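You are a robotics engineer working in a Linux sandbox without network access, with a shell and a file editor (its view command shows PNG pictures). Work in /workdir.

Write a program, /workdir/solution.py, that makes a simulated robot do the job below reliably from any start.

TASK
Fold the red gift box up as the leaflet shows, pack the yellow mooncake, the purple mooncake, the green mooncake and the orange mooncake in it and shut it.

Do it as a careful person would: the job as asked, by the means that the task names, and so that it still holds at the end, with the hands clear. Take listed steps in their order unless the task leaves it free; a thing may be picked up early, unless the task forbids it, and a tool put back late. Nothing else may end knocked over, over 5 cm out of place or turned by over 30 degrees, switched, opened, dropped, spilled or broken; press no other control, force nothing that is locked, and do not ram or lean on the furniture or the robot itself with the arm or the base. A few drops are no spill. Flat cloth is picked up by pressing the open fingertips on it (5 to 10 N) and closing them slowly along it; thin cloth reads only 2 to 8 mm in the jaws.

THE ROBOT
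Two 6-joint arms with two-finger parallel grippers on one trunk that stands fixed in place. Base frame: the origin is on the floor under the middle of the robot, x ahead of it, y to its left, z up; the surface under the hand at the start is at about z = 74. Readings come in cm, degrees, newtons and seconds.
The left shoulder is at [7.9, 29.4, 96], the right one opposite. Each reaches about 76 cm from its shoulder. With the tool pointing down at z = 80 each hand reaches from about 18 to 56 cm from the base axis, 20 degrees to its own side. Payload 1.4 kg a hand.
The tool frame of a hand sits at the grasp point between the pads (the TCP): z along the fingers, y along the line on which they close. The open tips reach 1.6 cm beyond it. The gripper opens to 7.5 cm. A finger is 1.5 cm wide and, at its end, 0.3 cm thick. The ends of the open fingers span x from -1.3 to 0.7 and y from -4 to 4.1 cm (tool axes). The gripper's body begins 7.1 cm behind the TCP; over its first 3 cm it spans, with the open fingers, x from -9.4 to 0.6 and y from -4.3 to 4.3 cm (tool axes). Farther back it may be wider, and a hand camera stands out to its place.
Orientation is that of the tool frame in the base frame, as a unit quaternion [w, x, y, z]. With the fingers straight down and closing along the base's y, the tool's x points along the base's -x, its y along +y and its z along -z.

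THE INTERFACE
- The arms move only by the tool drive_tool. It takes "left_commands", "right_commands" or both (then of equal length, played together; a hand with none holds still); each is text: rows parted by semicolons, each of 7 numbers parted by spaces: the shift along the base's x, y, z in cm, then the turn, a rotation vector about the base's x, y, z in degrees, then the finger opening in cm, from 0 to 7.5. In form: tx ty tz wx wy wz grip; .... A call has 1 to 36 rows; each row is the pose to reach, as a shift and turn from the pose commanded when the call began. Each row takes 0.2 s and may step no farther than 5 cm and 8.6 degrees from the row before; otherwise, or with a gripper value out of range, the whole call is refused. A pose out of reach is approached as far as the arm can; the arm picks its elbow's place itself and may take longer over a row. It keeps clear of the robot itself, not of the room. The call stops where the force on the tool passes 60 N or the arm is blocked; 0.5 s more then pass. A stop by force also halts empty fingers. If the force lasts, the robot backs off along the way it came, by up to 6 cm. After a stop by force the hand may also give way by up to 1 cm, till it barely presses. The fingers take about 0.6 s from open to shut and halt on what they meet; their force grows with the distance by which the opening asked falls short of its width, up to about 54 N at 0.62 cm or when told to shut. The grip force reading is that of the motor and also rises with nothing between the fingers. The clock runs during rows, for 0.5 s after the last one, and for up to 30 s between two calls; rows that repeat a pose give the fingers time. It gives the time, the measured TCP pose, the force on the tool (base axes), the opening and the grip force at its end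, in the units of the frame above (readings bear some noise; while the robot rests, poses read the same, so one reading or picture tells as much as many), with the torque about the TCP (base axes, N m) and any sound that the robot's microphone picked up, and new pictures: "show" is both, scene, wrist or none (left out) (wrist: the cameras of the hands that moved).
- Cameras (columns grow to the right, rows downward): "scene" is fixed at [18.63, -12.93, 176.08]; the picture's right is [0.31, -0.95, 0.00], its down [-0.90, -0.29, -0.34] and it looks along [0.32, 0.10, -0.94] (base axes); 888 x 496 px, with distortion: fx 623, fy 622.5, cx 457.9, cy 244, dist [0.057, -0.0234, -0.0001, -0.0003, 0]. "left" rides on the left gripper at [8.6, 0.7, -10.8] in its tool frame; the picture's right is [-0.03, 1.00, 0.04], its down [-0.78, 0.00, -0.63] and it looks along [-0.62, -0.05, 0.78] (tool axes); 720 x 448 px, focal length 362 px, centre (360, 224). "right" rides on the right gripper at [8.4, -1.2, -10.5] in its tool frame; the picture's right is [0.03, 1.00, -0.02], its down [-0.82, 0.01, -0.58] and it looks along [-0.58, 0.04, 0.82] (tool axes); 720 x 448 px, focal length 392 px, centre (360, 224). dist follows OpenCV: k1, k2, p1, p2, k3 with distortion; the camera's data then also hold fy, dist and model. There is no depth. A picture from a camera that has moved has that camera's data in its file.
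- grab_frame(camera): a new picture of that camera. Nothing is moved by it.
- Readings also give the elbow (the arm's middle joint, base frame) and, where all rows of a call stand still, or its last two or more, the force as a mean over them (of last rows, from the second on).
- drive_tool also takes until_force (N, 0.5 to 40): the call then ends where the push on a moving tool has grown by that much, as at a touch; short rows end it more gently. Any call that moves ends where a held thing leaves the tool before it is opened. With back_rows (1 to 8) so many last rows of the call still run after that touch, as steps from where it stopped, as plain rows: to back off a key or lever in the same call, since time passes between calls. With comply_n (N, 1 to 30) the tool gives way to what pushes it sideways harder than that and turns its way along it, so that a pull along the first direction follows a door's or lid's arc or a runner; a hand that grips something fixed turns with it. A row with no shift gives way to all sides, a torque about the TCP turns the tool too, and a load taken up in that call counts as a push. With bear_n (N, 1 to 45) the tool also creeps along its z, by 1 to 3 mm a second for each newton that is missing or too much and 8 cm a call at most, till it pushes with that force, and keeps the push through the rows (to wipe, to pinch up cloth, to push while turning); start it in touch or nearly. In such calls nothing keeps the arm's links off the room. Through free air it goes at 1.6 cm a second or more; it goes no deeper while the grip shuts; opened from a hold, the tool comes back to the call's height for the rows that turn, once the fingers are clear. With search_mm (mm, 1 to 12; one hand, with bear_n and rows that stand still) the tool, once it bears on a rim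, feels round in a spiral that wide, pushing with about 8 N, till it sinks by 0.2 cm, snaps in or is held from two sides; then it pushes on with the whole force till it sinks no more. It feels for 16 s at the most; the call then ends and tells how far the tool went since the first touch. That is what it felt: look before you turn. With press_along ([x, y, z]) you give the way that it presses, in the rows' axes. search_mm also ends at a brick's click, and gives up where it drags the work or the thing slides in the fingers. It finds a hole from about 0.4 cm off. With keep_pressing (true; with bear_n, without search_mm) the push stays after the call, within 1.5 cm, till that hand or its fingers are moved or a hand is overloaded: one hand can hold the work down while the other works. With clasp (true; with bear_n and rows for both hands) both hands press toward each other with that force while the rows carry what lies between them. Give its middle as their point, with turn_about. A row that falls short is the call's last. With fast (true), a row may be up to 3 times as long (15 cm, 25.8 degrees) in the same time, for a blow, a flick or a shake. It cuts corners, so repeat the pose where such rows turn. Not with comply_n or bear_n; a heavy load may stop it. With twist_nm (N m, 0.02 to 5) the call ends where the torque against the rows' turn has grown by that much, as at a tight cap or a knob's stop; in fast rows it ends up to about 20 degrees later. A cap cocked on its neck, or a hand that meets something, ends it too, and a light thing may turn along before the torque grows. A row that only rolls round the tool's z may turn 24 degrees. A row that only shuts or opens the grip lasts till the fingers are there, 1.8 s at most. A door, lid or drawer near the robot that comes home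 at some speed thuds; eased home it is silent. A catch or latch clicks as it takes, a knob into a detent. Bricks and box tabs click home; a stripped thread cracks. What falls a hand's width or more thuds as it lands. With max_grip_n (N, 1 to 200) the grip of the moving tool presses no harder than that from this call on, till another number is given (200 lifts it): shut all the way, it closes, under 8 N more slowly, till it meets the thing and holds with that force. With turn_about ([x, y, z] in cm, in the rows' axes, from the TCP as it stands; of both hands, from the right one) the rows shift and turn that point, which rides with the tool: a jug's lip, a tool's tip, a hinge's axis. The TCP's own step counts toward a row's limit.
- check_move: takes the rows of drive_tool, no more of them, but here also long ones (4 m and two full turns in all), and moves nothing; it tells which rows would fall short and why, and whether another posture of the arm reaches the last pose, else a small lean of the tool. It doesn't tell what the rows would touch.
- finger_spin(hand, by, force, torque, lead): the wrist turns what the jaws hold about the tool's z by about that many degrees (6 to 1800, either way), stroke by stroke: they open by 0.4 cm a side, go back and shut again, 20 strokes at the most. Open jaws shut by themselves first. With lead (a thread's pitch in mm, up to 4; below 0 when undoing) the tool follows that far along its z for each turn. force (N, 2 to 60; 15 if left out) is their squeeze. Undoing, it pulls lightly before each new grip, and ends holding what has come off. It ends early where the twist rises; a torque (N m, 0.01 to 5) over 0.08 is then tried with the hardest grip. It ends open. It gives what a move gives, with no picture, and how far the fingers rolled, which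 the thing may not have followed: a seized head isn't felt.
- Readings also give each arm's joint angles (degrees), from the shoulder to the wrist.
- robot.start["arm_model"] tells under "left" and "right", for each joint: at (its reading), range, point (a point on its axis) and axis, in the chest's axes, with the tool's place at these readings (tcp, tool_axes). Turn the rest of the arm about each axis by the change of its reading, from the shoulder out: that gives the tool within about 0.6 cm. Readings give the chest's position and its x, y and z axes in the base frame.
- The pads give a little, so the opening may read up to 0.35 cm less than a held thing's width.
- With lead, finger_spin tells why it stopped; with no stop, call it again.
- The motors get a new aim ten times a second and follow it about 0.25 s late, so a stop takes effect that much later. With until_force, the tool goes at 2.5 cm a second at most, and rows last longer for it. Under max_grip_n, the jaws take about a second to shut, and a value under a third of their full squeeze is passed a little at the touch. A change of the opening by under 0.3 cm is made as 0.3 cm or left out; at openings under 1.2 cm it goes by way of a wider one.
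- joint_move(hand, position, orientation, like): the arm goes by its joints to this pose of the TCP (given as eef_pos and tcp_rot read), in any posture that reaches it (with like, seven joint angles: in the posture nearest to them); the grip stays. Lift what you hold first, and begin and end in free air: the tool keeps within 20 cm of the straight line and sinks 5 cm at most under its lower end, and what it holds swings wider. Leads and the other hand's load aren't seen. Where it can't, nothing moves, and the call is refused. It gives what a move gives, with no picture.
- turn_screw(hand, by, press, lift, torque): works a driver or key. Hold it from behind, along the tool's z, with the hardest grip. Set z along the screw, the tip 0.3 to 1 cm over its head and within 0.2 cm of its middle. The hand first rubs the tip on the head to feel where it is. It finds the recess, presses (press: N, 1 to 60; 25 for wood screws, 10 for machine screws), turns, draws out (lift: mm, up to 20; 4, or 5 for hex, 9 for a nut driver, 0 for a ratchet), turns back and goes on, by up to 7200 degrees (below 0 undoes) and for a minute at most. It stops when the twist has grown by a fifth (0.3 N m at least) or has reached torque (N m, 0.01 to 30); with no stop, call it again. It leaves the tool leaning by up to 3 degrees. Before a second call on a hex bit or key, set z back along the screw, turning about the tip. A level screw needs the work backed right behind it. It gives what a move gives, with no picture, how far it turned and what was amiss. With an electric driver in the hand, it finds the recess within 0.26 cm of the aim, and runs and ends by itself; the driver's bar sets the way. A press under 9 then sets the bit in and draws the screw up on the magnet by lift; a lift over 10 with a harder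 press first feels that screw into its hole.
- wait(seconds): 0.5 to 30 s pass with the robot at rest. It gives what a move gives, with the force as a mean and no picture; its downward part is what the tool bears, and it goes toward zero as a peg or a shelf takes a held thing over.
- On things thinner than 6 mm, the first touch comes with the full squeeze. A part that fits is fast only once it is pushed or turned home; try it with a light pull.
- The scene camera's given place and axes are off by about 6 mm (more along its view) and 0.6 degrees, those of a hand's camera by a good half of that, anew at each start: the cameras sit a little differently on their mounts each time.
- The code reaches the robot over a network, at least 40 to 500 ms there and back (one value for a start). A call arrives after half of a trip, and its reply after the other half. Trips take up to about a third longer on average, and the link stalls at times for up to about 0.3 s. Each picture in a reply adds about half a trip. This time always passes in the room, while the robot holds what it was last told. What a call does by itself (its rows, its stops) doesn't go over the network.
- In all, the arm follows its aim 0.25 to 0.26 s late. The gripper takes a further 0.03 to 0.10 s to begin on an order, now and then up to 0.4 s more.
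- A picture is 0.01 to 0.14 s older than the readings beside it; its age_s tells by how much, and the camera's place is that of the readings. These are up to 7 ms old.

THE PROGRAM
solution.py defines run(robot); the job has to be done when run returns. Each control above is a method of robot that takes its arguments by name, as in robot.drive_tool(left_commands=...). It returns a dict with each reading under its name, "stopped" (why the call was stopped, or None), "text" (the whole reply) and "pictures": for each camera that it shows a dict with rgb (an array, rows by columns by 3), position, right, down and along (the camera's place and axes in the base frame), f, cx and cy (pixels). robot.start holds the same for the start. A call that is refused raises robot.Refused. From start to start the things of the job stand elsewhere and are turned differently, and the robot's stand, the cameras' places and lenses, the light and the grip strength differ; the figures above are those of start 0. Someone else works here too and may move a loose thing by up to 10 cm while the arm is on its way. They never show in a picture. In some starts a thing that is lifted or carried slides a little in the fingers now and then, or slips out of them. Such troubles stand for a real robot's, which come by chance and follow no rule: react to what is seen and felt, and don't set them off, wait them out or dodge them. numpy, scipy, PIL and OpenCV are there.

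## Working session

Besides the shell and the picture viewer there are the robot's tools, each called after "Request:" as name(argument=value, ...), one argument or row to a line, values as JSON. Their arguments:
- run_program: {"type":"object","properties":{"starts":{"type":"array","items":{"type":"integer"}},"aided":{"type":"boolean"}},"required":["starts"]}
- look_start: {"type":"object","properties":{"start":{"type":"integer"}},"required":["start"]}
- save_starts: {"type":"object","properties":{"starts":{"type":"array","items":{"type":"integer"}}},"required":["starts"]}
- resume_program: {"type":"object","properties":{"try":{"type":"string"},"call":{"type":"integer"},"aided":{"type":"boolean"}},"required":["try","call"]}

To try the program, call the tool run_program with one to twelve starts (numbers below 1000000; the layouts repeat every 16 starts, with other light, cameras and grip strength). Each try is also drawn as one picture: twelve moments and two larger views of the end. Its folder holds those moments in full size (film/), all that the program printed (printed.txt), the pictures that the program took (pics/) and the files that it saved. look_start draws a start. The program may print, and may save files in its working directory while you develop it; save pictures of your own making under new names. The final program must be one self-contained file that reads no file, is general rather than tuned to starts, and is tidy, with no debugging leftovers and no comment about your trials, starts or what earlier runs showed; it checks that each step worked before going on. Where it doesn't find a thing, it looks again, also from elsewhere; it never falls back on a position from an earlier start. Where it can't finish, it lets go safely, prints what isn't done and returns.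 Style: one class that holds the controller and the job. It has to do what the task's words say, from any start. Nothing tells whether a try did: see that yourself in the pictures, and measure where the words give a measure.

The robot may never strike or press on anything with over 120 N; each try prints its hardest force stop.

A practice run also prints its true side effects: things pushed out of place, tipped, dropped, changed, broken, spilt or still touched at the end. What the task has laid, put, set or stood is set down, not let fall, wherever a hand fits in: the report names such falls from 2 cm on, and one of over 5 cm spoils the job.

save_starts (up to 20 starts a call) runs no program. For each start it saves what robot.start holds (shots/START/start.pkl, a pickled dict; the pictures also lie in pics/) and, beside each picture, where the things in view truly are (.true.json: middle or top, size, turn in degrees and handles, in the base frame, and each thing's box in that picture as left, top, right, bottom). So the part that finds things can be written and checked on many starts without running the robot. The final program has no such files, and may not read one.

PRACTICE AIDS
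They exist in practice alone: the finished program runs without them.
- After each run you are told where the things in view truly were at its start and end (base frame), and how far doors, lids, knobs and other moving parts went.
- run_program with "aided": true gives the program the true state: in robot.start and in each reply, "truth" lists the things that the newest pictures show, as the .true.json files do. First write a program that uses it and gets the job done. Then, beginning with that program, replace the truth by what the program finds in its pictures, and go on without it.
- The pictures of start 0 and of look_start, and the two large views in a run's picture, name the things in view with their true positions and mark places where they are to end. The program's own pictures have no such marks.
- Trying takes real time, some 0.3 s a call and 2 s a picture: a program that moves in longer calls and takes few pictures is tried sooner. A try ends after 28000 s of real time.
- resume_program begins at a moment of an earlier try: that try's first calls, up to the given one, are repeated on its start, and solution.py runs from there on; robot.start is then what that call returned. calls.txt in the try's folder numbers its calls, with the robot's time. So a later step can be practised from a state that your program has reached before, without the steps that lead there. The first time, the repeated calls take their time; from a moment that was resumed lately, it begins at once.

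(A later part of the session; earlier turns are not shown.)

```bash
cd /workdir && head -c 29000 src/d_job.py
```

```text
    # ------------------------------------------------------------------------ handling

    def park(self, hand):
        self.travel(hand, Way((33, 34, 97), tool(0, 15), 7.5), WORLD)
        self.idle.add(hand)

    @staticmethod
    def gazing(axes, target, distance=30):
        """The waypoint from which the hand's camera has the target in clear view beside the open fingers."""
        return Way(target - axes @ (distance * np.array([-.42, 0, .9]) + EYE), axes, 7.5)

    def survey(self):
        """Finds the blank and learns, by looking at it from several sides, where the hands truly are."""
        views = [self.view(camera, picture) for camera, picture in self.robot.start['pictures'].items()]
        self.find_blank(views, range(-180, 180, 3))
        self.observe(views=views)
        self.find_leaflet(views)
        self.park('right')
        seen = []
        for hand in SIDE:
            views = []
            for yaw, ahead, inward, distance in ((-10, 20, 25, 30), (-65, 25, 0, 30), (-30, 25, -15, 34), (15, 10, 25, 34)):
                self.travel(hand, self.roomiest(hand, [
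                    self.gazing(tool(yaw - SIDE[hand] * self.state[3] - round_by, ahead, inward), (x, 3, 0), distance)
                    for x in (5, 10) for round_by in (0, 25, -25, 50)]))
                views.append(self.view(hand))
                self.observe(views=views[-1:])
            self.find_fingertips(views)
            self.travel(hand, Way((38, 30, 99), tool(-25, 30), 7.5), WORLD)
            seen.append(self.view(hand))
            self.park(hand)
        seen.append(self.view('scene'))
        if self.observe(views=seen[-1:]) < .5:
            raise Unfinished('the blank is not to be seen')
        self.find_leaflet(seen)
        self.table_front = self.on_table(self.obstacles('left')[0].data)[:, 0].min() + 2

    def hold_down(self, hand, at, axes, grip, force):
        """Pins the card to the table."""
        spot = np.array([*at, CARD])
        self.travel(hand, Way(spot + 4 * Z, axes, grip))
        self.move(hand, Way(spot + Z), Way(spot), Way(), Way(push=-force * Z), speed=1)
        self.holding.add(hand)

    def hold_floor(self, hand, wall=90):
        """Pins the box by its floor, clear of the lid up to this angle of the back wall."""
        ways = [Way(np.array([x, 3, CARD]), tool(yaw, ahead, inward), 0, -24 * Z) for x in (-1, -3) for ahead in (25, 35)
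                for yaw, inward in ((-45, 0), (-15, 0), (-50, -15), (-75, -15), (-75, -28), (-100, -28), (-100, 0))]
        way = self.roomiest(hand, ways, 4.5, angles={'back wall': wall})
        self.hold_down(hand, way.at[:2], way.axes, way.grip, 24)

    def slide_box(self, hand, goal):
        """Slides the box, which the hand has pinched, over the table to a place."""
        start, push = self.state[:4].copy(), self.frame(hand)[1].T @ self.push[hand]
        self.move(hand, Way(push=0 * Z))
        held = Way(*self.tip(hand))
        span = goal[:3] + turn(Z * goal[3]) @ held.at - start[:3] - turn(Z * start[3]) @ held.at
        places = np.linspace(start, goal, 3 + int(np.linalg.norm(span) / .8 + abs(goal[3] - start[3]) / 3))
        self.play(hand, [(self.solve(hand, held._replace(at=held.at + .1 * Z), place), self.grip[hand], 0 * Z) for place in places])
        self.state[:4] = goal + np.r_[(self.frame(hand, goal)[1] @ (self.tip(hand, place=goal)[0] - held.at))[:2], 0, 0]
        self.move(hand, held._replace(push=push))
        self.expect(slide=2)

    def astride_flap(self, hand, flap, angle, grip=0, away=0):
        """The waypoint with the jaws astride a wing or the tuck of the raised lid."""
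        x, y = (RIDGE + 2.2, 6.2) if flap == 'tuck flap' else (FLOOR_X + WALL + 4.5, LID_Y + 2.8)
        spin, shift = self.posed(hand, flap, {flap: angle})
        axes = spin @ turn(Y * 90) @ tool(-90, np.interp(self.angle('back wall'), (55, 80), (88, 72)))
        return Way(spin @ (x, y + away, CARD / 2) + shift, axes, grip)

    def take_flap(self, hand, flap):
        self.travel(hand, self.astride_flap(hand, flap, self.angle(flap), 4, 6))
        self.move(hand, self.astride_flap(hand, flap, self.angle(flap), 4), speed=1)
        self.settle(hand)
        self.pinch(hand)

    def slide_blank(self, hand, goal):
        wing = hand + ' lid wing'
        self.park(OTHER[hand])
        self.take_flap(hand, wing)
        self.slide_box(hand, goal)
        self.move(hand, Way(grip=3), Way(), self.astride_flap(hand, wing, self.angle(wing), 3, 6))
        self.inspect(hand, 'back wall')

    def slide_tray(self, hand, goal):
        self.park(OTHER[hand])
        if self.locked:
            self.hold_wall(hand)
        else:
            self.hold_front(hand, 0)
        self.slide_box(hand, goal)
        self.inspect(hand, 'front wall')

    def let_go(self, hand, opening=2.6):
        """Eases the push, opens the jaws and draws the hand up and back."""
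        at, axes = self.tip(hand)
        self.holding.discard(hand)
        self.move(hand, Way(push=0 * Z), Way(grip=max(self.width(hand), opening)), Way(), Way(at - 3 * axes[:, 2] + 5 * Z))
        self.idle.add(hand)

    def lever(self, hand, panel, spot, length, axes, heading=0):
        """Bends a flat flap up: one finger pins the card at the crease, the other's pad lifts the edge.

        The spot on the crease and the axes are given in the box frame turned by `heading`, so that the flap points along Y."""
        place = self.state[:4] + (0, 0, 0, SIDE[hand] * heading)
        span, edge = min(7.5, length + 1.6), np.array([spot[0], spot[1] + length, 0])

        def tilted(angle, about, reach, **more):
            return Way(about + turn(X * angle) @ Y * reach, turn(X * angle) @ axes, **more)

        def levered(angle):
            return tilted(angle, edge - span * Y + CARD * Z, span / 2, push=-26 * Z)

        self.park(OTHER[hand])
        beside = tilted(-4.5, edge + .9 * Y, -span / 2, grip=span)
        self.travel(hand, beside._replace(at=beside.at + 4 * Z), place)
        self.move(hand, Way(beside.at + Z), speed=1, place=place)
        self.settle(hand)
        self.contact[hand] = outer = Y @ axes * SIDE[hand] * span / 2
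        self.move(hand, Way(beside.at - .15 * Z), Way(), Way(push=-3 * Z), Way(beside.at + (0, -1.6, -.15), push=(0, -2.5, -3)),
                  speed=.4, place=place)
        edge[1] = self.tip(hand, place=place)[0][1] + span / 2
        self.move(hand, tilted(-4, edge, -span / 2, push=(0, -2, -8)), Way(push=(0, -1.5, -26)), place=place)
        steps = list(np.linspace(-2.2, -.2, 5))     # the jaws close bit by bit as the load passes to the inner finger
        for angle in np.arange(-3.5, 6, .5):
            self.contact[hand] = outer * np.interp(angle, (-4, -.5), (1, -1))
            self.move(hand, tilted(angle, edge, -span / 2), Way(), place=place)
            while steps and max(turn_of(self.tip(hand, place=place)[1] @ axes.T)[0], angle - 5) > steps[0]:
                self.play(hand, [(self.aim[hand], self.grip[hand] - .31, self.push[hand])] * 2, max_grip_n=10)
                span, steps = self.width(hand), steps[1:]
            if not steps:
                break
        self.move(hand, *map(levered, np.r_[angle:angle + 4:.5, angle + 5:48:9j]), place=place)
        self.dwell(3)
        self.move(hand, *map(levered, np.linspace(48, 24, 5)), place=place)
        self.move(hand, Way(grip=span, push=-2 * Z), Way(grip=7.5, push=0 * Z))
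        self.move(hand, Way(self.tip(hand, place=place)[0] + (0, 2, 5)), place=place, speed=1)
        self.expect({panel: 18}, slide=2)
        self.inspect(hand, panel)

    def inspect(self, hand, *panels, otherwise=None):
        """Looks at these panels, from further sides too while their creases stay in doubt."""
        spin, shift = self.posed(hand, panels[0], {})
        target = spin[:, :2] @ (PANELS[panels[0]].outline.mean(0) * (1, SIDE[hand])) + shift
        distance, aheads = 32, (15, 0, 30, 45, 60)
        if target[2] > 6:
            target, distance, aheads = np.array([3, 1, min(target[2], 11)]), 37, (40, 25, 55)
        for yaw, inward in ((-60, 0), (-20, 20), (-95, 0)):
            self.travel(hand, self.roomiest(hand, [self.gazing(tool(yaw, ahead, inward), target, distance) for ahead in aheads]))
            self.idle.add(hand)
            if self.observe(hand, 'scene', otherwise=otherwise) < SURE:
                self.refind()
            elif all(self.doubt[CREASE[name], CREASE[name]] < 16 for name in panels):
                break

    def refind(self):
        """Searches for a box that is not as expected, and sets it down again if it has rocked back."""
        hands = [hand for hand in SIDE if hand in self.idle]
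        for hand in hands:
            self.travel(hand, self.gazing(tool(-55, 25), (42, 0, TABLE), 42), WORLD)
            self.idle.add(hand)
        views, state, doubt, results = [self.view(camera) for camera in (*hands, 'scene')], self.state, self.doubt, []
        for rock in (0, self.angle('back wall')):
            self.state, self.doubt = np.r_[state[:ROCK], rock], doubt.copy()
            self.find_blank(views, state[3] + np.arange(-45, 46, 3))
            self.expect({name: self.angle(name) for name in CREASE if abs(self.angle(name)) > 8 and name not in self.locked})
            results.append((self.observe(views=views), self.state, self.doubt))
        share, self.state, self.doubt = max(results, key=lambda result: result[0])
        if share < SURE:
            self.state, self.doubt = state, doubt
            raise Unfinished('the box is not to be made out')
        if self.state[ROCK] > 10:
            arc = [Way(FLOOR_X * X + turn(Y * rock) @ (-7, 3, CARD), tool(-70, 25, 15), 0)
                   for rock in np.linspace(self.state[ROCK] + 20, 0, 9)]
            self.travel('left', arc[0])
            self.move('left', *arc, speed=.6)
            self.state[ROCK] = 0
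            self.let_go('left')
            self.expect(slide=2)

    def squeeze(self, hand, force):
        self.play(hand, [(self.aim[hand], 0, self.push[hand])] * 5, max_grip_n=force)

    def pinch(self, hand, force=50, thickness=CARD):
        self.squeeze(hand, force)
        if not thickness / 3 < self.width(hand) < thickness + .6:
            raise Unfinished(f'the {hand} hand has missed the card')

    def dwell(self, seconds=5):
        """Gives a bent crease the time to set."""
        self.take(self.robot.wait(seconds=seconds))

    def posed(self, hand, panel, angles):
        """The turn and the shift of a panel at these crease angles, in the terms of the hand's waypoints."""
        mirror = np.array([1, SIDE[hand], 1])
        spin, shift = (part[NAMES.index(panel)] for part in panel_frames(np.r_[WORLD, self.bent(angles)[4:]]))
        return mirror[:, None] * spin * mirror, shift * mirror

    def hooked(self, hand, panel, edge, angles, hook, depth, gap=0):
        """The waypoint at which the pad of the hindmost finger bears a panel's edge, and later its tip the face.

        `hook` gives the axes, the opening, and the push toward the panel's crease and on its face."""
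        spin, shift = self.posed(hand, panel, angles)
        out = np.cross(Z, PANELS[panel].axis) * (1, SIDE[hand], 1)
        spoke, face = spin @ out, spin[:, 2]
        on_pad = spoke @ out > -hook.axes[:, 2] @ out
        forward = -np.sign(hook.axes[:, 1] @ out) * hook.axes[:, 1]
        pad = np.cross(forward, np.cross(out, Z)) if on_pad else spoke
        at = spin @ (*edge, 0) + shift - depth * pad - (gap + .1) * face + forward * hook.grip / 2
        return hook._replace(at=at, push=np.array([-spoke, face]).T @ hook.push * (gap <= 0))

    def against(self, hand, panel, spot, angle, axes, gap=0):
        """The waypoint at which the shut fingers hold a panel at an angle, near a spot of its outside."""
        index, (_, pivot, hinge, outline) = NAMES.index(panel), PANELS[panel]
        mirror = np.array([1, SIDE[hand], 1])
        spin, shift = (part[index] for part in panel_frames(np.r_[WORLD, self.bent({panel: angle})[4:]]))
        spin, spot = mirror[:, None] * spin, np.array([*spot, 0]) * mirror
        edges = FINGER_EDGES @ axes.T @ spin
        level = edges[FINGER_EDGES[:, 2] == 0]
        weights = np.exp(5 * level[:, 2])
        tip = spot - weights @ level / weights.sum()
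        edges += tip
        over = (BOUNDS[index, :, :2] @ edges[:, :2].T < BOUNDS[index, :, 2:]).all(0)
        tip[2] -= edges[over, 2].max(initial=0) + gap
        strain = max(0, angle - max(self.angle(panel), set_after(angle))) * (gap <= 0)
        force = SPRING * np.ptp(outline @ hinge[:2]) * strain / np.cross(hinge, spot - pivot)[2]
        return Way(spin @ tip + shift * mirror, axes, 0, force * spin[:, 2])

    @staticmethod
    def spread(way, grip):
        """The waypoint with the jaws open and the inner finger where the shut ones were."""
        return way._replace(at=way.at + way.axes[:, 1] * grip / 2, grip=grip)

    @staticmethod
    def on_wing(lid, wing, out, grip, wall=None):
        """The waypoint with the jaws astride a wing, for these slopes of the lid, the wing and the back wall."""
        wall = lid if wall is None else wall
        rise, face = turn(-Y * lid)[:, ::2].T
        spoke, across = cos(wing) * Y + sin(wing) * face, sin(wing) * Y - cos(wing) * face
        along = -cos(12) * spoke + sin(12) * rise
        at = ((FLOOR_X, LID_Y, CARD / 2) + turn(-Y * wall) @ X * WALL + 6.5 * rise + out * spoke
              - across * (grip - CARD) / 2)
        return Way(at, np.array([np.cross(across, along), across, along]).T, grip, face * wall / 30)

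    def on_side_flap(self, slope, out, grip):
        way = self.on_wing(0, slope, out, grip)
        return Way(way.at + (-19, FLOOR_Y + WALL + WALL_TOP - LID_Y, 0), way.axes @ turn(-Y * 18), grip)

    def bend_side_flap(self, hand):
        flap = hand + ' inner wall'
        self.bend(flap, 10, lambda: self.lever(hand, flap, (.3, FLOOR_Y + WALL + WALL_TOP), FLAP - WALL - WALL_TOP, tool(0, 25)))

    def drag_blank(self, hand, goal):
        """Draws the flat blank to a place by the end of a side flap."""
        self.bend_side_flap(hand)
        under = self.on_side_flap(37, 0, 4.5)
        self.travel(hand, under._replace(at=under.at + 8 * Y + 3 * Z))
        self.move(hand, Way(under.at + 7.5 * Y + .4 * Z), speed=.7)
        self.settle(hand)
        self.move(hand, Way(under.at + 3.8 * Y + .4 * Z), Way(self.on_side_flap(37, 0, 1.5).at + 3.6 * Y + .6 * Z, grip=1.5),
                  self.on_side_flap(37, 3.6, CARD), speed=.5)
        self.pinch(hand)
        self.slide_box(hand, self.state[:4] - 2.5 * np.r_[turn(Z * self.leaflet[3]) @ X, 0])
        self.slide_box(hand, goal)
        self.move(hand, self.on_side_flap(37, 4, 2.5), Way(), Way(self.tip(hand)[0] + (0, 4, 1.5)))
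        self.inspect(hand, 'back wall')

    def lift_back_wall(self, hand):
        """Lifts the lid, and the back wall with it, by one of its wings."""
        helper, wing = OTHER[hand], hand + ' lid wing'
        if self.angle(wing) < 15:
            self.lever(hand, wing, (20, LID_Y), WING, tool(0, 33))
        under = self.on_wing(0, 37, 0, 4.5)
        self.travel(hand, under._replace(at=under.at + 7.5 * Y + 3 * Z))
        self.hold_floor(helper)
        self.move(hand, Way(under.at + 7 * Y + .4 * Z), Way(under.at + 4.5 * Y + .4 * Z),
                  self.on_wing(0, 37, 3.5, 4.5), self.on_wing(0, 40, 1.8, 3), self.on_wing(0, 42, 1.8, CARD), speed=.7)
        self.pinch(hand, 25)
        for part in np.linspace(0, 1, 13)[1:].reshape(3, 4):
            self.move(hand, *(self.on_wing(78 * t, 42, 1.8, 0, 95 * t) for t in part), speed=1)
        self.dwell()
        self.move(hand, Way(grip=3, push=0 * Z), self.on_wing(50, 35, 2.5, 3)._replace(push=0 * Z), Way(self.on_wing(50, 30, 8, 3).at))
        self.expect({wing: 25, 'back wall': 40})
        self.inspect(hand, 'back wall', wing)
        self.let_go(helper)

    def push_back_wall(self, hand, angle=112):
        """Reaches in behind the half-raised back wall and folds it beyond upright."""
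        helper, start = OTHER[hand], self.angle('back wall')

        def behind(angle, gap=0):
            way = self.against(hand, 'back wall', (11.6, 7), angle, tool(0, 0, 60), gap=gap)
            return self.spread(way, 3 * (angle < 85 and not gap))

        entry = np.array([14, 8, 2.1]) if start < 45 else behind(start, 1.5).at
        self.hold_floor(helper, angle)
        self.travel(hand, Way(entry + (0, 10, 3), behind(0).axes, 3))
        self.move(hand, Way(entry + 8 * Y), Way(entry))
        self.move(hand, *map(behind, np.linspace(max(50, start), angle, 12)), speed=.7)
        self.dwell(8)
        self.move(hand, *(behind(a, .3) for a in np.linspace(angle, set_after(angle) - 10, 8)))
        self.move(hand, Way(self.tip(hand)[0] + (1, 11, 2)))
        self.expect({'back wall': set_after(angle)})
        self.inspect(hand, 'back wall')

    def push_front_wall(self, hand, angle=144):
        """Takes the edge of the front wall on a finger's pad and folds the wall over."""
        helper = OTHER[hand]
        self.bend('front wall', 10, lambda: self.lever(hand, 'front wall', (6, FLOOR_X), WALL, tool(180, 4), 90))

        def behind(angle, gap=0):
            hook = Way(None, tool(-90, 24, -30), 6 - min(angle, 60) / 60, (2 * (angle < 37), min(angle / 17, 4.3)))
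            return self.hooked(hand, 'front wall', (-FLOOR_X - WALL, 3.5), {'front wall': angle}, hook,
                               np.interp(angle, (45, 75), (2, 1.2)), gap)

        start = self.angle('front wall')
        first = behind(start, .1)
        first.at[2] = max(first.at[2], 2)
        self.travel(hand, first._replace(at=first.at + (-2.2, 0, 3)))
        self.move(hand, Way(first.at - 2.2 * X), speed=.7)
        self.settle(hand)
        self.hold_down(helper, (2.2, 5.8), tool(0, 18), 7, 32)
        self.move(hand, first, speed=.7)
        self.follow(hand, map(behind, np.linspace(start + 8, angle, 16)))
        self.dwell(8)
        self.move(hand, *(behind(a, .5) for a in np.linspace(angle - 10, 70, 5)))
        self.move(hand, Way(self.tip(hand)[0] + (-1, 0, 4)))
        self.expect({'front wall': 80, 'left front ear': 0, 'right front ear': 0})
        self.inspect(hand, 'front wall')
        self.let_go(helper)

    def steady(self, hand, hold, panel):
        """Has the other hand take hold of the box, unless it has one, and looks how the panel lies then."""
        if OTHER[hand] not in self.holding:
            self.expect()
            self.inspect(hand, panel)
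            hold(OTHER[hand])
            self.expect()
            self.inspect(hand, panel)

    def fold_ear(self, hand, wall, angle=150):
        """Turns an ear of a standing wall in, and so far beyond that it stays along the floor's edge."""
        ear, end = f'{hand} {wall} ear', END[wall]

        def behind(angle, gap=0):
            axes = tool(np.clip((angle - 35) / 2, 0, 50), 0, 55) if end > 0 else tool(-85, 48, np.interp(angle, (50, 140), (-22, 15)))
            return self.against(hand, ear, (9.5 * end, EAR_Y + 4.2), angle, axes, gap)

        self.steady(hand, self.hold_front, ear)
        start = min(self.angle(ear), 0) - 10 * (end < 0)
        first = behind(start, 1.2)
        self.travel(hand, first._replace(at=first.at + (0, 4, 3)))
        self.move(hand, Way(first.at + ((0, 3.6, 0) if end > 0 else (-1, 5, 0))), first)
        self.follow(hand, map(behind, np.arange(angle, start + 10, -14)[::-1]))
        self.dwell()
        self.move(hand, *(behind(a, .3) for a in np.linspace(angle - 10, 60, 6)))
        self.move(hand, Way(self.tip(hand)[0] + (0, 2, 4)))
        self.expect({ear: set_after(angle)})
        self.inspect(hand, ear)

    def astride_ear(self, hand, wall, fold=90, grip=0):
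        ear = hand + ' back ear'
        spin, shift = self.posed(hand, ear, {'back wall': wall, ear: fold})
        return Way(spin @ (9.5, EAR_Y + 3.5, CARD / 2) + shift, tool(0, wall - 46), grip)

    def hold_ear(self, hand):
        """Pinches the back wall's folded ear, the handle by which the wall is righted and the box held."""
        way = self.astride_ear(hand, self.angle('back wall'), self.angle(hand + ' back ear'), 3)
        self.travel(hand, way._replace(at=way.at - 5.5 * way.axes[:, 2]))
        self.move(hand, way, speed=1)
        self.settle(hand)
        self.pinch(hand)
        self.holding.add(hand)
        self.lower_ear(hand, 72)

    def lower_ear(self, hand, wall):
        """Turns the back wall to an angle by the ear that the hand holds."""
        at, hinge, start = self.tip(hand)[0], PANELS['back wall'].pivot, self.angle('back wall')
        for angle in np.linspace(start, wall, 3)[1:]:
            spin = turn(Y * (start - angle))
            self.move(hand, Way(hinge + spin @ (at - hinge), tool(0, angle - 46), 0, (30 - angle) / 7 * Z), speed=.5)
        self.expect({'back wall': wall, hand + ' back ear': 90}, 1, 5)

    def hold_front(self, hand, force=18):
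        """Pins the box at the foot of the front wall, which the jaws hold a little short of upright."""
        def astride(angle, height, grip):
            spin, shift = self.posed(hand, 'front wall', {'front wall': angle})
            return Way(spin @ (-FLOOR_X - height, 4.3, CARD / 2) + shift, tool(-90, 32, angle - 90), grip)

        start = self.angle('front wall')
        self.travel(hand, astride(start, 8.5, 3.5))
        self.move(hand, astride(start, 5, 3.5), astride(84, 2, 3), speed=1)
        self.settle(hand)
        self.move(hand, astride(84, 1.2, 1.5), speed=.5)
        self.pinch(hand, 30)
        self.move(hand, astride(84, .3, 0), Way(push=-force * Z))
        self.holding.add(hand)
        self.expect({'front wall': 84}, 1, 3)

    def raise_side(self, hand):
        """Stands a side wall up by the edge of its inner half."""
        chain = [f'{hand} {name}' for name in SIDE_WALL]
        self.steady(hand, self.hold_wall if self.locked else self.hold_front, chain[2])
        start = [self.angle(name) for name in chain]

        def lifted(angle, gap=0):
            angles = dict(zip(chain, np.maximum(start, (angle, angle / 6, 20 * (angle > 5)))))
            hook = Way(None, tool(0, 22, np.interp(angle, (30, 90), (50, 32))), 4.5, (0, angle / 80))
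            return self.hooked(hand, chain[2], (-1, FLOOR_Y + FLAP), angles, hook, 2.6, gap)

        first = lifted(0)
        first.at[2] = max(first.at[2], 2.2)
        self.travel(hand, Way(first.at + (0, 3.5, 3), first.axes, first.grip))
        self.move(hand, Way(first.at + 3.5 * Y), speed=.7)
        self.settle(hand)
        self.move(hand, first, Way(), Way(), *map(lifted, range(10, 91, 10)), speed=.7)
        self.dwell()
        self.move(hand, *(lifted(angle, .6) for angle in range(80, 39, -10)))
        at = self.tip(hand)[0]
        self.move(hand, Way(at + (0, 2.5, 1)), Way(at + (0, 3, 5)))
        self.expect({chain[0]: 50, chain[2]: 20})
        self.inspect(hand, chain[0], chain[2])

    def roll_side(self, hand):
        """Rolls a side wall's inner half over the ears with one finger while the other holds the outer half."""
        chain = [f'{hand} {name}' for name in SIDE_WALL]
        start = [self.angle(name) for name in chain]

        def rolled(outer, bend, lean, gap=0):
            bend = max(bend, start[1] + start[2] - 10)
            top = max(bend / 3, bend - 90)
            spin, shift = self.posed(hand, chain[2], dict(zip(chain, (outer, top, bend - top))))
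            at = spin @ (np.interp(bend, (30, 110), (.5, 1.2)), FLOOR_Y + FLAP - 1.5, -.2 - gap) + shift
            across = (.2 + gap + (FLOOR_Y - at[1]) * sin(outer) + at[2] * cos(outer)) / sin(outer + lean)
            return self.spread(Way(at, tool(0, 47, lean), push=-3 * Z * (bend > 100)), across if bend > outer + 7 else 6)

        first = rolled(start[0], start[1] + start[2], 40, 1.5)
        self.travel(hand, first._replace(at=first.at + (0, 2, 2)))
        self.move(hand, first)
        self.settle(hand)
        self.move(hand, rolled(55, 15, 40), rolled(60, 20, 40), rolled(70, 25, 40), rolled(82, 28, 40), rolled(86, 50, 40), speed=.7)
        for bend, lean in ((70, 36), (90, 30), (110, 24), (135, 18), (155, 10), (170, 0)):
            self.move(hand, rolled(88, bend, lean), speed=.5, max_grip_n=10)
            if bend == 110 and hand == self.first:
                self.lower_ear(OTHER[hand], 91)
        self.squeeze(hand, 10)
        self.squeeze(hand, 40)
        self.holding.add(hand)
        self.expect(dict(zip(chain, (90, 58, 122))), 1, 2)

    def seat_tabs(self, hand):
        """Presses the rolled wall down with the palm while the inner finger alone holds its tabs over the slots."""
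        def bearing_down(force, outward=0, gap=0):
            axes = tool(0, 47) @ turn(-X * .7 * outward)
            return Way((-3.4, 9.4, WALL + 2 * CARD + gap) - axes @ HEEL, axes, 2.2, outward * Y - force * Z)

        self.clicks, self.contact[hand] = 0, HEEL
        self.move(OTHER[hand], Way(push=-20 * Z))
        for outward in (8, 10, 7, 11, 9):
            self.move(hand, bearing_down(0, outward, .7), Way(), Way(), Way(), speed=.4)
            for force in (6, 14, 22, 29, 35):
                if not self.clicks:
                    self.move(hand, bearing_down(force, outward), speed=.4)
                    self.dwell(1.5)
            seated = self.clicks > 0
            if seated:
                self.move(hand, bearing_down(34, 5))
                self.dwell(4)
            self.move(hand, bearing_down(15), bearing_down(0), bearing_down(0, 0, .6))
            self.squeeze(hand, 40)
            if seated:
                break
        self.move(OTHER[hand], Way(push=0 * Z))
        return self.clicks > 0

    def hold_wall(self, hand):
        """Pins the finished tray by its side wall, in front of the wing."""
        way = Way(np.array([-1.5, EAR_Y, 3.9]), tool(0, 46), 3)
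        self.travel(hand, way._replace(at=way.at + (-2, 0, 4.5)))
        self.move(hand, way, speed=1)
        self.settle(hand)
        self.pinch(hand, 50, 3 * CARD)
        self.move(hand, Way(push=-16 * Z))
        self.holding.add(hand)

    def twist(self, hand, flap, most):
        """Pinches a flap of the raised lid and turns it to an angle."""
        rest = set_after(most)
        self.steady(hand, self.hold_wall, 'lid')
        self.take_flap(hand, flap)
        self.move(hand, *(self.astride_flap(hand, flap, angle) for angle in np.linspace(self.angle(flap), most, 9)), speed=.7)
        self.dwell()
        self.move(hand, *(self.astride_flap(hand, flap, angle) for angle in np.linspace(most, rest, 4)))
        self.move(hand, Way(grip=3), Way(), self.astride_flap(hand, flap, rest, 3, 6))
        self.expect({flap: rest})
        self.inspect(hand, flap, 'lid')

    def fold_wing(self, hand):
        """Turns a wing round onto the lid and presses it flat there, so that it springs back only to upright."""
        wing = hand + ' lid wing'
        self.bend(wing, 45, lambda: self.twist(hand, wing, 104))
        self.steady(hand, self.hold_wall, 'lid')
        spin, shift = self.posed(hand, 'lid', {})
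        crease = spin @ (FLOOR_X + WALL + 4.8, LID_Y, 0) + shift

        def sweeping(before, beside, grip, push=(0, 0)):
            return self.spread(Way(crease + (-before, beside, 0), tool(-90, 71), push=-np.array([*push, 0])), grip)

        self.travel(hand, sweeping(3.3, 6.5, 5.2))
        self.move(hand, sweeping(3.3, 3, 5.2))
        self.follow(hand, [sweeping(3.7, 1, 5.2, (.8, 2.5)), sweeping(3.7, 0, 5.2, (.2, 3)),
                           sweeping(3.5, -1.3, 4.6, (0, 3)), sweeping(2.7, -2.4, 3, (0, 3))])
        self.move(hand, sweeping(1.2, -3.1, 1.3, (0, 1.5)), speed=.6, max_grip_n=50)
        self.dwell(10)
        self.move(hand, sweeping(3, -2.5, 4), sweeping(3.7, 0, 5), sweeping(3.7, 6, 5))
        self.expect({wing: 100})
        self.inspect(hand, wing)

    def hold_rim(self, hand):
        """Pins the tray by the top of its side wall, from outside the sweep of the lid."""
        way = Way(np.array([-3.3, 9.2, WALL + .8]), tool(-90, 60), 4)
        self.travel(hand, way._replace(at=way.at + (0, 2, 3)))
        self.move(hand, Way(way.at + .7 * Z), speed=.7)
        self.settle(hand)
        self.move(hand, Way(way.at - .2 * Z), Way(), Way(push=-20 * Z), speed=.4)
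        self.holding.add(hand)
        if self.tip(hand)[0][2] < WALL - 2:
            raise Unfinished(f'the {hand} hand has slipped off the wall')

    def astride_ridge(self, hand, lid, tuck, gap=0):
        """The waypoint with one fingertip on the tuck and, once the lid is low enough, the other on the lid."""
        angles, points, faces = {'lid': lid, 'tuck flap': tuck, 'back wall': 90}, [], []
        for panel, x in (('tuck flap', 3.2), ('lid', -2.3)):
            spin, shift = self.posed(hand, panel, angles)
            points.append(spin @ (RIDGE + x, -1, -.2) + shift)
            faces.append(spin[:,
```

```bash
cd /workdir && tail -c +28500 src/d_job.py; cat src/e_cake.py
```

```text
and has slipped off the wall')

    def astride_ridge(self, hand, lid, tuck, gap=0):
        """The waypoint with one fingertip on the tuck and, once the lid is low enough, the other on the lid."""
        angles, points, faces = {'lid': lid, 'tuck flap': tuck, 'back wall': 90}, [], []
        for panel, x in (('tuck flap', 3.2), ('lid', -2.3)):
            spin, shift = self.posed(hand, panel, angles)
            points.append(spin @ (RIDGE + x, -1, -.2) + shift)
            faces.append(spin[:, 2])
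        span = points[1] - points[0]
        axes = tool(-90, np.interp(lid, (0, 45), (42, 20)), -max(-8, bearing(span[0], span[2])))
        way = Way(points[0] - gap * axes[:, 2], axes, push=(faces[0] * (tuck - 45) / 14 + faces[1] * lid / 30) * (gap <= 0))
        return self.spread(way, np.linalg.norm(span))

    def open_lid(self, hand):
        """Stands the lid up again, with a finger's pad under the tuck that has stayed outside."""
        def under(lid, gap=0, away=0):
            spin, shift = self.posed(hand, 'tuck flap', {'lid': lid})
            axes = turn(-Y * min(lid + self.angle('tuck flap'), 85)) @ tool(-90, 72)
            push = spin[:, 2] * min(0, lid - 50) / 25 * (gap <= 0)
            return self.spread(Way(spin @ (RIDGE + 3.3, 5.5 + away, CARD + gap) + shift, axes, push=push), 5.5)

        self.steady(hand, self.hold_rim, 'lid')
        start = self.angle('lid')
        self.travel(hand, under(start, 2.7, 6))
        self.settle(hand)
        self.move(hand, under(start, 2.7), under(start), speed=.7)
        self.steer(hand, map(under, np.linspace(start, -14, 10)))
        self.dwell(10)
        self.move(hand, under(0, 1), under(10, 1.5), under(10, 1.5, 6))
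        self.expect({'lid': 10, 'tuck flap': 50})
        self.inspect(hand, 'tuck flap', 'lid')

    def shut_lid(self, hand):
        """Lowers the lid, bends the tuck in behind the front wall and presses the lid home."""
        def pressing(lid, force, lean=0):
            spin, shift = self.posed(hand, 'lid', {'lid': lid, 'back wall': 90})
            axes, grip = tool(-90, 20, -lean), 4.6 - lean / 55
            return Way(spin @ (RIDGE - 2.3, -1, -.2) + shift - axes[:, 1] * grip / 2, axes, grip, force * spin[:, 2])

        self.steady(hand, self.hold_rim, 'lid')
        lid, tuck = self.angle('lid'), self.angle('tuck flap')
        path = np.r_[np.linspace((lid, tuck), (52, 68), 8), np.linspace((52, 75), (55, 114), 7), np.linspace((57, 114), (72, 106), 6)]
        self.travel(hand, self.astride_ridge(hand, lid, tuck, 2))
        self.move(hand, self.astride_ridge(hand, lid, tuck, .2), speed=.6)
        self.steer(hand, [self.astride_ridge(hand, *angles) for angles in path])
        self.move(hand, pressing(74, 3, 40), speed=.7)
        self.release()
        self.move(hand, *(pressing(lid, 4, lean) for lid, lean in ((80, 27), (83, 17), (86, 8), (88, 0), (90, 0))), speed=.4)
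        self.move(hand, pressing(91, 15))
        self.dwell(10)
        self.let_go(hand)
        self.expect({'lid': 90, 'tuck flap': 90}, spread=8)
        self.inspect(hand, 'lid', otherwise={'lid': 55, 'tuck flap': 55})


    # ------------------------------------------------------------------------ the mooncakes

    def on_table(self, points):
        """Points in the frame of the leaflet, which stands square at the back of the table."""
        return (points - self.leaflet[:3]) @ turn(Z * self.leaflet[3])

    @staticmethod
    def nearer_hand(place):
        return 'left' if place[1] > 0 else 'right'

    def sight(self, name, view, ruled_out):
        """The place in a view that looks most like this cake and is not known to be something else."""
        lowest, highest = CAKE_HUES[name]
        for square in self.squares(view, np.array([40, 0, self.state[2]]), 75, .35, [self.cake_size - .1], range(0, 90, 15)):
            back, side, _ = self.on_table(square.place[:3])
            if (self.table_front - 10 < back < 25 * (abs(side) > LEAFLET_HALF + 12) and abs(side) < TABLE_HALF
                    and lowest < square.hue < highest
                    and all(np.linalg.norm(square.place[:2] - other[:2]) > 4 for other in [*self.cakes.values(), *ruled_out])):
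                return square.place

    def measure(self, view, place, leniency=0):
        """Fits a square block to the edges near a place; gives nothing unless it is the block of a cake."""
        pose, chance = self.camera_pose(self.state, view), np.random.default_rng(0)
        image = np.log(view.picture['rgb'].astype(np.float32) + 15)
        unit = np.array([(x, y, z) for z in (1, 0) for x, y in ((.5, -.5), (.5, .5), (-.5, .5), (-.5, -.5))])
        starts, ends = np.r_[0:8, 0:4], np.array([1, 2, 3, 0, 5, 6, 7, 4, 4, 5, 6, 7])

        def corners(blocks):
            x, y, heading, size, height = blocks.T[..., None]
            u, v = size * unit[:, 0], size * unit[:, 1]
            return np.stack([x + u * cos(heading) - v * sin(heading), y + u * sin(heading) + v * cos(heading),
                             place[2] + height * unit[:, 2]], -1)

        def rate(blocks, reach):
            points = corners(blocks)
            facing = ((points[:, :4] - points[:, [3, 0, 1, 2]]) * (pose[0] - points[:, :4])).sum(2) > 0
            pixels = project(view.picture, pose, points)
            along = pixels[:, ends] - pixels[:, starts]
            length = np.linalg.norm(along, axis=2) + 1e-6
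            normal = (along[..., ::-1] * (reach, -reach) / length[..., None])[:, :, None]
            line = pixels[:, starts, None] + along[:, :, None] * np.linspace(.08, .92, 8)[:, None]
            smooth = cv2.GaussianBlur(image, (0, 0), reach / 2)
            one, other, free = (sample(plane, spots.reshape(len(blocks), -1, 2)).reshape(len(blocks), 12, 8, -1)
                                for plane, spots in ((smooth, line + normal), (smooth, line - normal), (view.free, line)))
            step = ((one - other) * (free > 0)).mean(2)
            step = np.linalg.norm(2 * step - 1.3 * step.mean(2, keepdims=True), axis=2)
            weight = np.c_[facing | True, facing, (facing != np.roll(facing, 1, 1)) / 2]
            return (weight * step / (step + .25)).sum(1) / weight.sum(1)

        blocks = np.c_[place[:2] + chance.uniform(-2.5, 2.5, (9000, 2)), chance.uniform(0, 90, 9000),
                       np.tile((self.cake_size, CAKE_HEIGHT), (9000, 1))]
        for reach in (5, 4, 3, 2.5, 2, 1.6, 1.4, 1.2):
            scores = rate(blocks, reach)
            best = blocks[np.argsort(-scores)[:int(3 * reach ** 2)]]
            blocks = best[chance.integers(len(best), size=1500)] + chance.normal(size=(1500, 5)) * (1, 1, 15, .8, .4) * reach / 30
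            blocks[:, 3:] = np.clip(blocks[:, 3:], (4.9, 2.1), (6.2, 2.8))
        x, y, heading, size, _ = best[0]
        top = corners(best[:1])[0, :4]
        colour = np.median(sample(view.picture['rgb'], project(view.picture, pose, (.78 * top + .22 * top.mean(0))[None])), 1)
        hue, saturation, _ = cv2.cvtColor(colour[None].astype(np.float32), cv2.COLOR_RGB2HSV)[0, 0]
        if scores.max() > .52 - leniency and 13 < hue < 342 and saturation > .15:
            return Square(scores.max(), np.array([x, y, place[2], place[3] + wrap(heading - place[3], 90)]), size, hue)

    def look_at(self, place, aheads=(20, 35, 5, 50, -10, -20), yaws=(0, -40, 40, -80, 80)):
        """A view of a place on the table from above, past the robot's trunk."""
        hand = self.nearer_hand(place)
        frame = np.r_[place[:3], bearing(*(place[:3] - shoulder(hand))[:2])]
        ways = [self.gazing(tool(yaw, ahead), 0 * Z, distance) for distance in (28, 36) for ahead in aheads for yaw in yaws]
        rays = np.array([self.frame(hand, frame)[1] @ (way.at + way.axes @ EYE) for way in ways])
        gaps = place[0] + rays[:, 0] / rays[:, 2] * (TRUNK[1, 2] - place[2]) - TRUNK[1, 0]
        ways = [way for way, gap in zip(ways, gaps) if gap >= min(3, np.median(gaps))]
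        self.travel(hand, self.roomiest(hand, ways, place=frame), frame)
        self.idle.add(hand)
        return self.view(hand)

    def locate(self, name):
        """Finds a cake from close by: where it lay last, else where a camera shows it, else by a search."""
        hint, ruled_out = self.cakes.pop(name, None), []
        search = [self.leaflet[:3] + turn(Z * self.leaflet[3]) @ (back, k * side, 0)
                  for back, side in ((-33, 34), (-14, 28), (-20, 42), (-33, 10)) for k in (1, -1)]
        for _ in range(30):
            hint = self.sight(name, self.view('scene'), ruled_out) if hint is None else hint
            if hint is None and not search:
                break
            view = self.look_at(search.pop(0) if hint is None else hint)
            if hint is not None:
                cake = self.measure(view, hint) or self.measure(self.look_at(hint, yaws=(60, -60, 20)), hint)
                if cake:
                    self.sizes_seen.append(cake.size)
                    self.cakes[name], self.cake_size = cake.place, np.percentile(self.sizes_seen, 25)
                    return
                ruled_out.append(hint)
            hint = self.sight(name, view, ruled_out)
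        raise Unfinished(f'the {name} mooncake is not to be found')

    def grasps(self, aheads):
        """Waypoints with the jaws astride a cake, in the cake's frame."""
        return [Way(turn(Z * yaw) @ (min(.3, (25 - ahead) / 30), 0, .7), tool(yaw, ahead), 7.5)
                for ahead in aheads for yaw in (0, 90, -90, 180)]

    def close_in(self, hand, way, place, leniency):
        """Brings the jaws over a cake and finds it from there; its size in the picture tells how far off it is."""
        for _ in range(3):
            self.travel(hand, way._replace(at=way.at + 3 * (Z - way.axes[:, 2])), place)
            self.settle(hand)
            self.idle.add(hand)
            view = self.view(hand)
            cake = self.measure(view, place, leniency)
            if not cake or abs(cake.place[3] - place[3]) > 10:
                return None
            eye = self.camera_pose(self.state, view)[0]
            aimed, place = place, np.r_[eye + (cake.place[:3] - eye) * self.cake_size / cake.size, cake.place[3]]
            if np.linalg.norm(place[:2] - aimed[:2]) < 1.5:
                return place

    def pick(self, name, aheads):
        """Takes a cake gently and lifts it; tells the hand, and its pose in the frame of the cake."""
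        for leniency in (0, .08, .12, .16, .2):     # in the hand's shadow a cake may hardly stand out from the table
            self.locate(name)
            place = self.cakes.pop(name)
            hand = self.nearer_hand(place)
            way = self.roomiest(hand, self.grasps(aheads), 3.5, place)
            self.cakes[name] = place
            place = self.close_in(hand, way, place, leniency)
            if place is None:
                continue
            self.move(hand, way._replace(at=way.at + 2.6 * Z), place=place, speed=1)
            self.settle(hand)
            self.move(hand, way, place=place, speed=.7)
            self.squeeze(hand, CAKE_GRIP)
            self.squeeze(hand, CAKE_GRIP)
            held = Way(*self.tip(hand, place=place))
            self.move(hand, Way(way.at + 4 * Z), place=place, speed=.7)
            if self.holds_cake(hand):
                quarter = turn(-Z * 90 * round(bearing(*held.axes[:2, 1]) / 90 - 1))
                del self.cakes[name]
                self.idle.discard(hand)
                self.carried[hand] = name, held, place
                return hand, Way(quarter @ held.at, quarter @ held.axes)
            self.move(hand, Way(grip=7.5))
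        raise Unfinished(f'the {name} mooncake cannot be picked up')

    def holds_cake(self, hand):
        return abs(self.width(hand) - self.cake_size) < .7

    def put(self, hand, held, place, height, short=0):
        """Sets the cake down, `short` of its place, and slides it home; tells whether it was held to the end."""
        name = self.carried[hand][0]
        self.travel(hand, held._replace(at=held.at + (-short, 0, height)), place)
        self.settle(hand)
        kept = self.holds_cake(hand)
        if kept:
            self.move(hand, Way(held.at + (-short, 0, .5)), place=place, speed=.7)
            self.settle(hand)
            home = held.at + .4 * X * (short > 0)
            self.move(hand, Way(home + .3 * Z), Way(), Way(home - .1 * Z), Way(), place=place, speed=.3)
            self.move(hand, Way(grip=self.width(hand) + .9), Way(), Way(), place=place)
            self.move(hand, Way(held.at + (-short, 0, height + 1)), place=place, speed=1)
        del self.carried[hand]
        self.move(hand, Way(grip=7.5))
        self.cakes[name] = place
        self.idle.add(hand)
        return kept

    def bother(self, place, boxes):
        """How much a cake at this place is in the way, and how hard it is to take up for packing."""
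        hand = self.nearer_hand(place)
        obstacles = self.obstacles(hand)
        ease = min(max(self.room(hand, way, obstacles, 3.5, place) for way in self.grasps([ahead])) for ahead in SLOPES)
        return 4 * self.intrusion(place, boxes) + 20 * max(0, .3 - ease)

    @staticmethod
    def intrusion(place, boxes):
        """How far a place lies within the room that the hands need around the box at any of its places."""
        x, y, _ = np.array([(place[:3] - box[:3]) @ turn(Z * box[3]) for box in boxes]).T
        return np.min([np.interp(x, (16, 24), (36, 29)) - np.abs(y), x + 21, 36 - x], 0).max(initial=0)

    def free_spots(self, hand, boxes):
        """Places on a hand's side of the table at which a cake may wait, each after its cost."""
        spots = []
        for back, side in np.mgrid[self.table_front + 6:5:2, -54:55:2].reshape(2, -1).T:
            at = self.leaflet[:3] + turn(Z * self.leaflet[3]) @ (back, side, 0)
            out = (at - shoulder(hand))[:2]
            gap = min(np.linalg.norm(at - other[:3]) for other in self.cakes.values())
            cost = (8 * max(0, 11 - gap) + (np.linalg.norm(out) - 42) ** 2 / 50 + max(0, abs(side) - 48)
                    + 10 * max(0, self.table_front + 4 + abs(side) / 10 - back))
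            if hand == self.nearer_hand(at):
                spots.append((cost, np.r_[at, bearing(*out)]))
        spots.sort(key=lambda spot: spot[0] + 4 * self.intrusion(spot[1], boxes))
        return [(cost + self.bother(spot, boxes), spot) for cost, spot in spots[:30]]

    def set_aside(self, name, boxes):
        """Moves a cake to where it is out of the way and easy to take up again."""
        for _ in range(3):
            for hand in SIDE:
                self.park(hand)
            start = self.cakes.pop(name)
            bother = self.bother(start, boxes)
            spots = self.free_spots(self.nearer_hand(start), boxes) if bother > 6 else []
            self.cakes[name] = start
            if all(cost + 4 > bother for cost, _ in spots):
                return
            hand, held = self.pick(name, (25, 12, 40, 0, 52))
            obstacles = self.obstacles(hand)
            _, spot = min(spots, key=lambda spot: spot[0] - 20 * min(.5, self.room(hand, held, obstacles, 3.5, spot[1])))
            self.put(hand, held, spot, 4)
            self.locate(name)

    def lies_at(self, place):
        """Looks whether the top of a cake, not red card, shows at a place in the box."""
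        view = self.look_at(place, (5, 20))
        spots = np.array([(x, y, CAKE_HEIGHT) for x in (0, 1, 2) for y in (-2, -1, 0, 1, 2)]) @ turn(Z * place[3]).T + place[:3]
        colours = sample(view.picture['rgb'], project(view.picture, self.camera_pose(self.state, view), spots[None]))
        hues = cv2.cvtColor(colours.astype(np.float32), cv2.COLOR_RGB2HSV)[0, :, 0]
        return ((13 < hues) & (hues < 342)).mean() > .5

    def pack(self, name, end, side):
        """Lays a cake into a quarter of the box, as far back as it goes, so that the tuck finds room in front."""
        hand, held = self.pick(name, [SLOPES[end > 0]])
        size = self.cake_size
        self.expect()
        self.inspect(OTHER[hand], 'front wall')
        x = FLOOR_X - CARD / 2 - size * (1 - end / 2)
        place = np.r_[self.state[:3] + turn(Z * self.state[3]) @ (x, side * (size / 2 + .9), CARD), self.state[3]]
        if self.put(hand, held, place, WALL + 1.5, 1.2 if end > 0 else FLOOR_X - CARD / 2 - size) and self.lies_at(place):
            self.packed.add(name)
```

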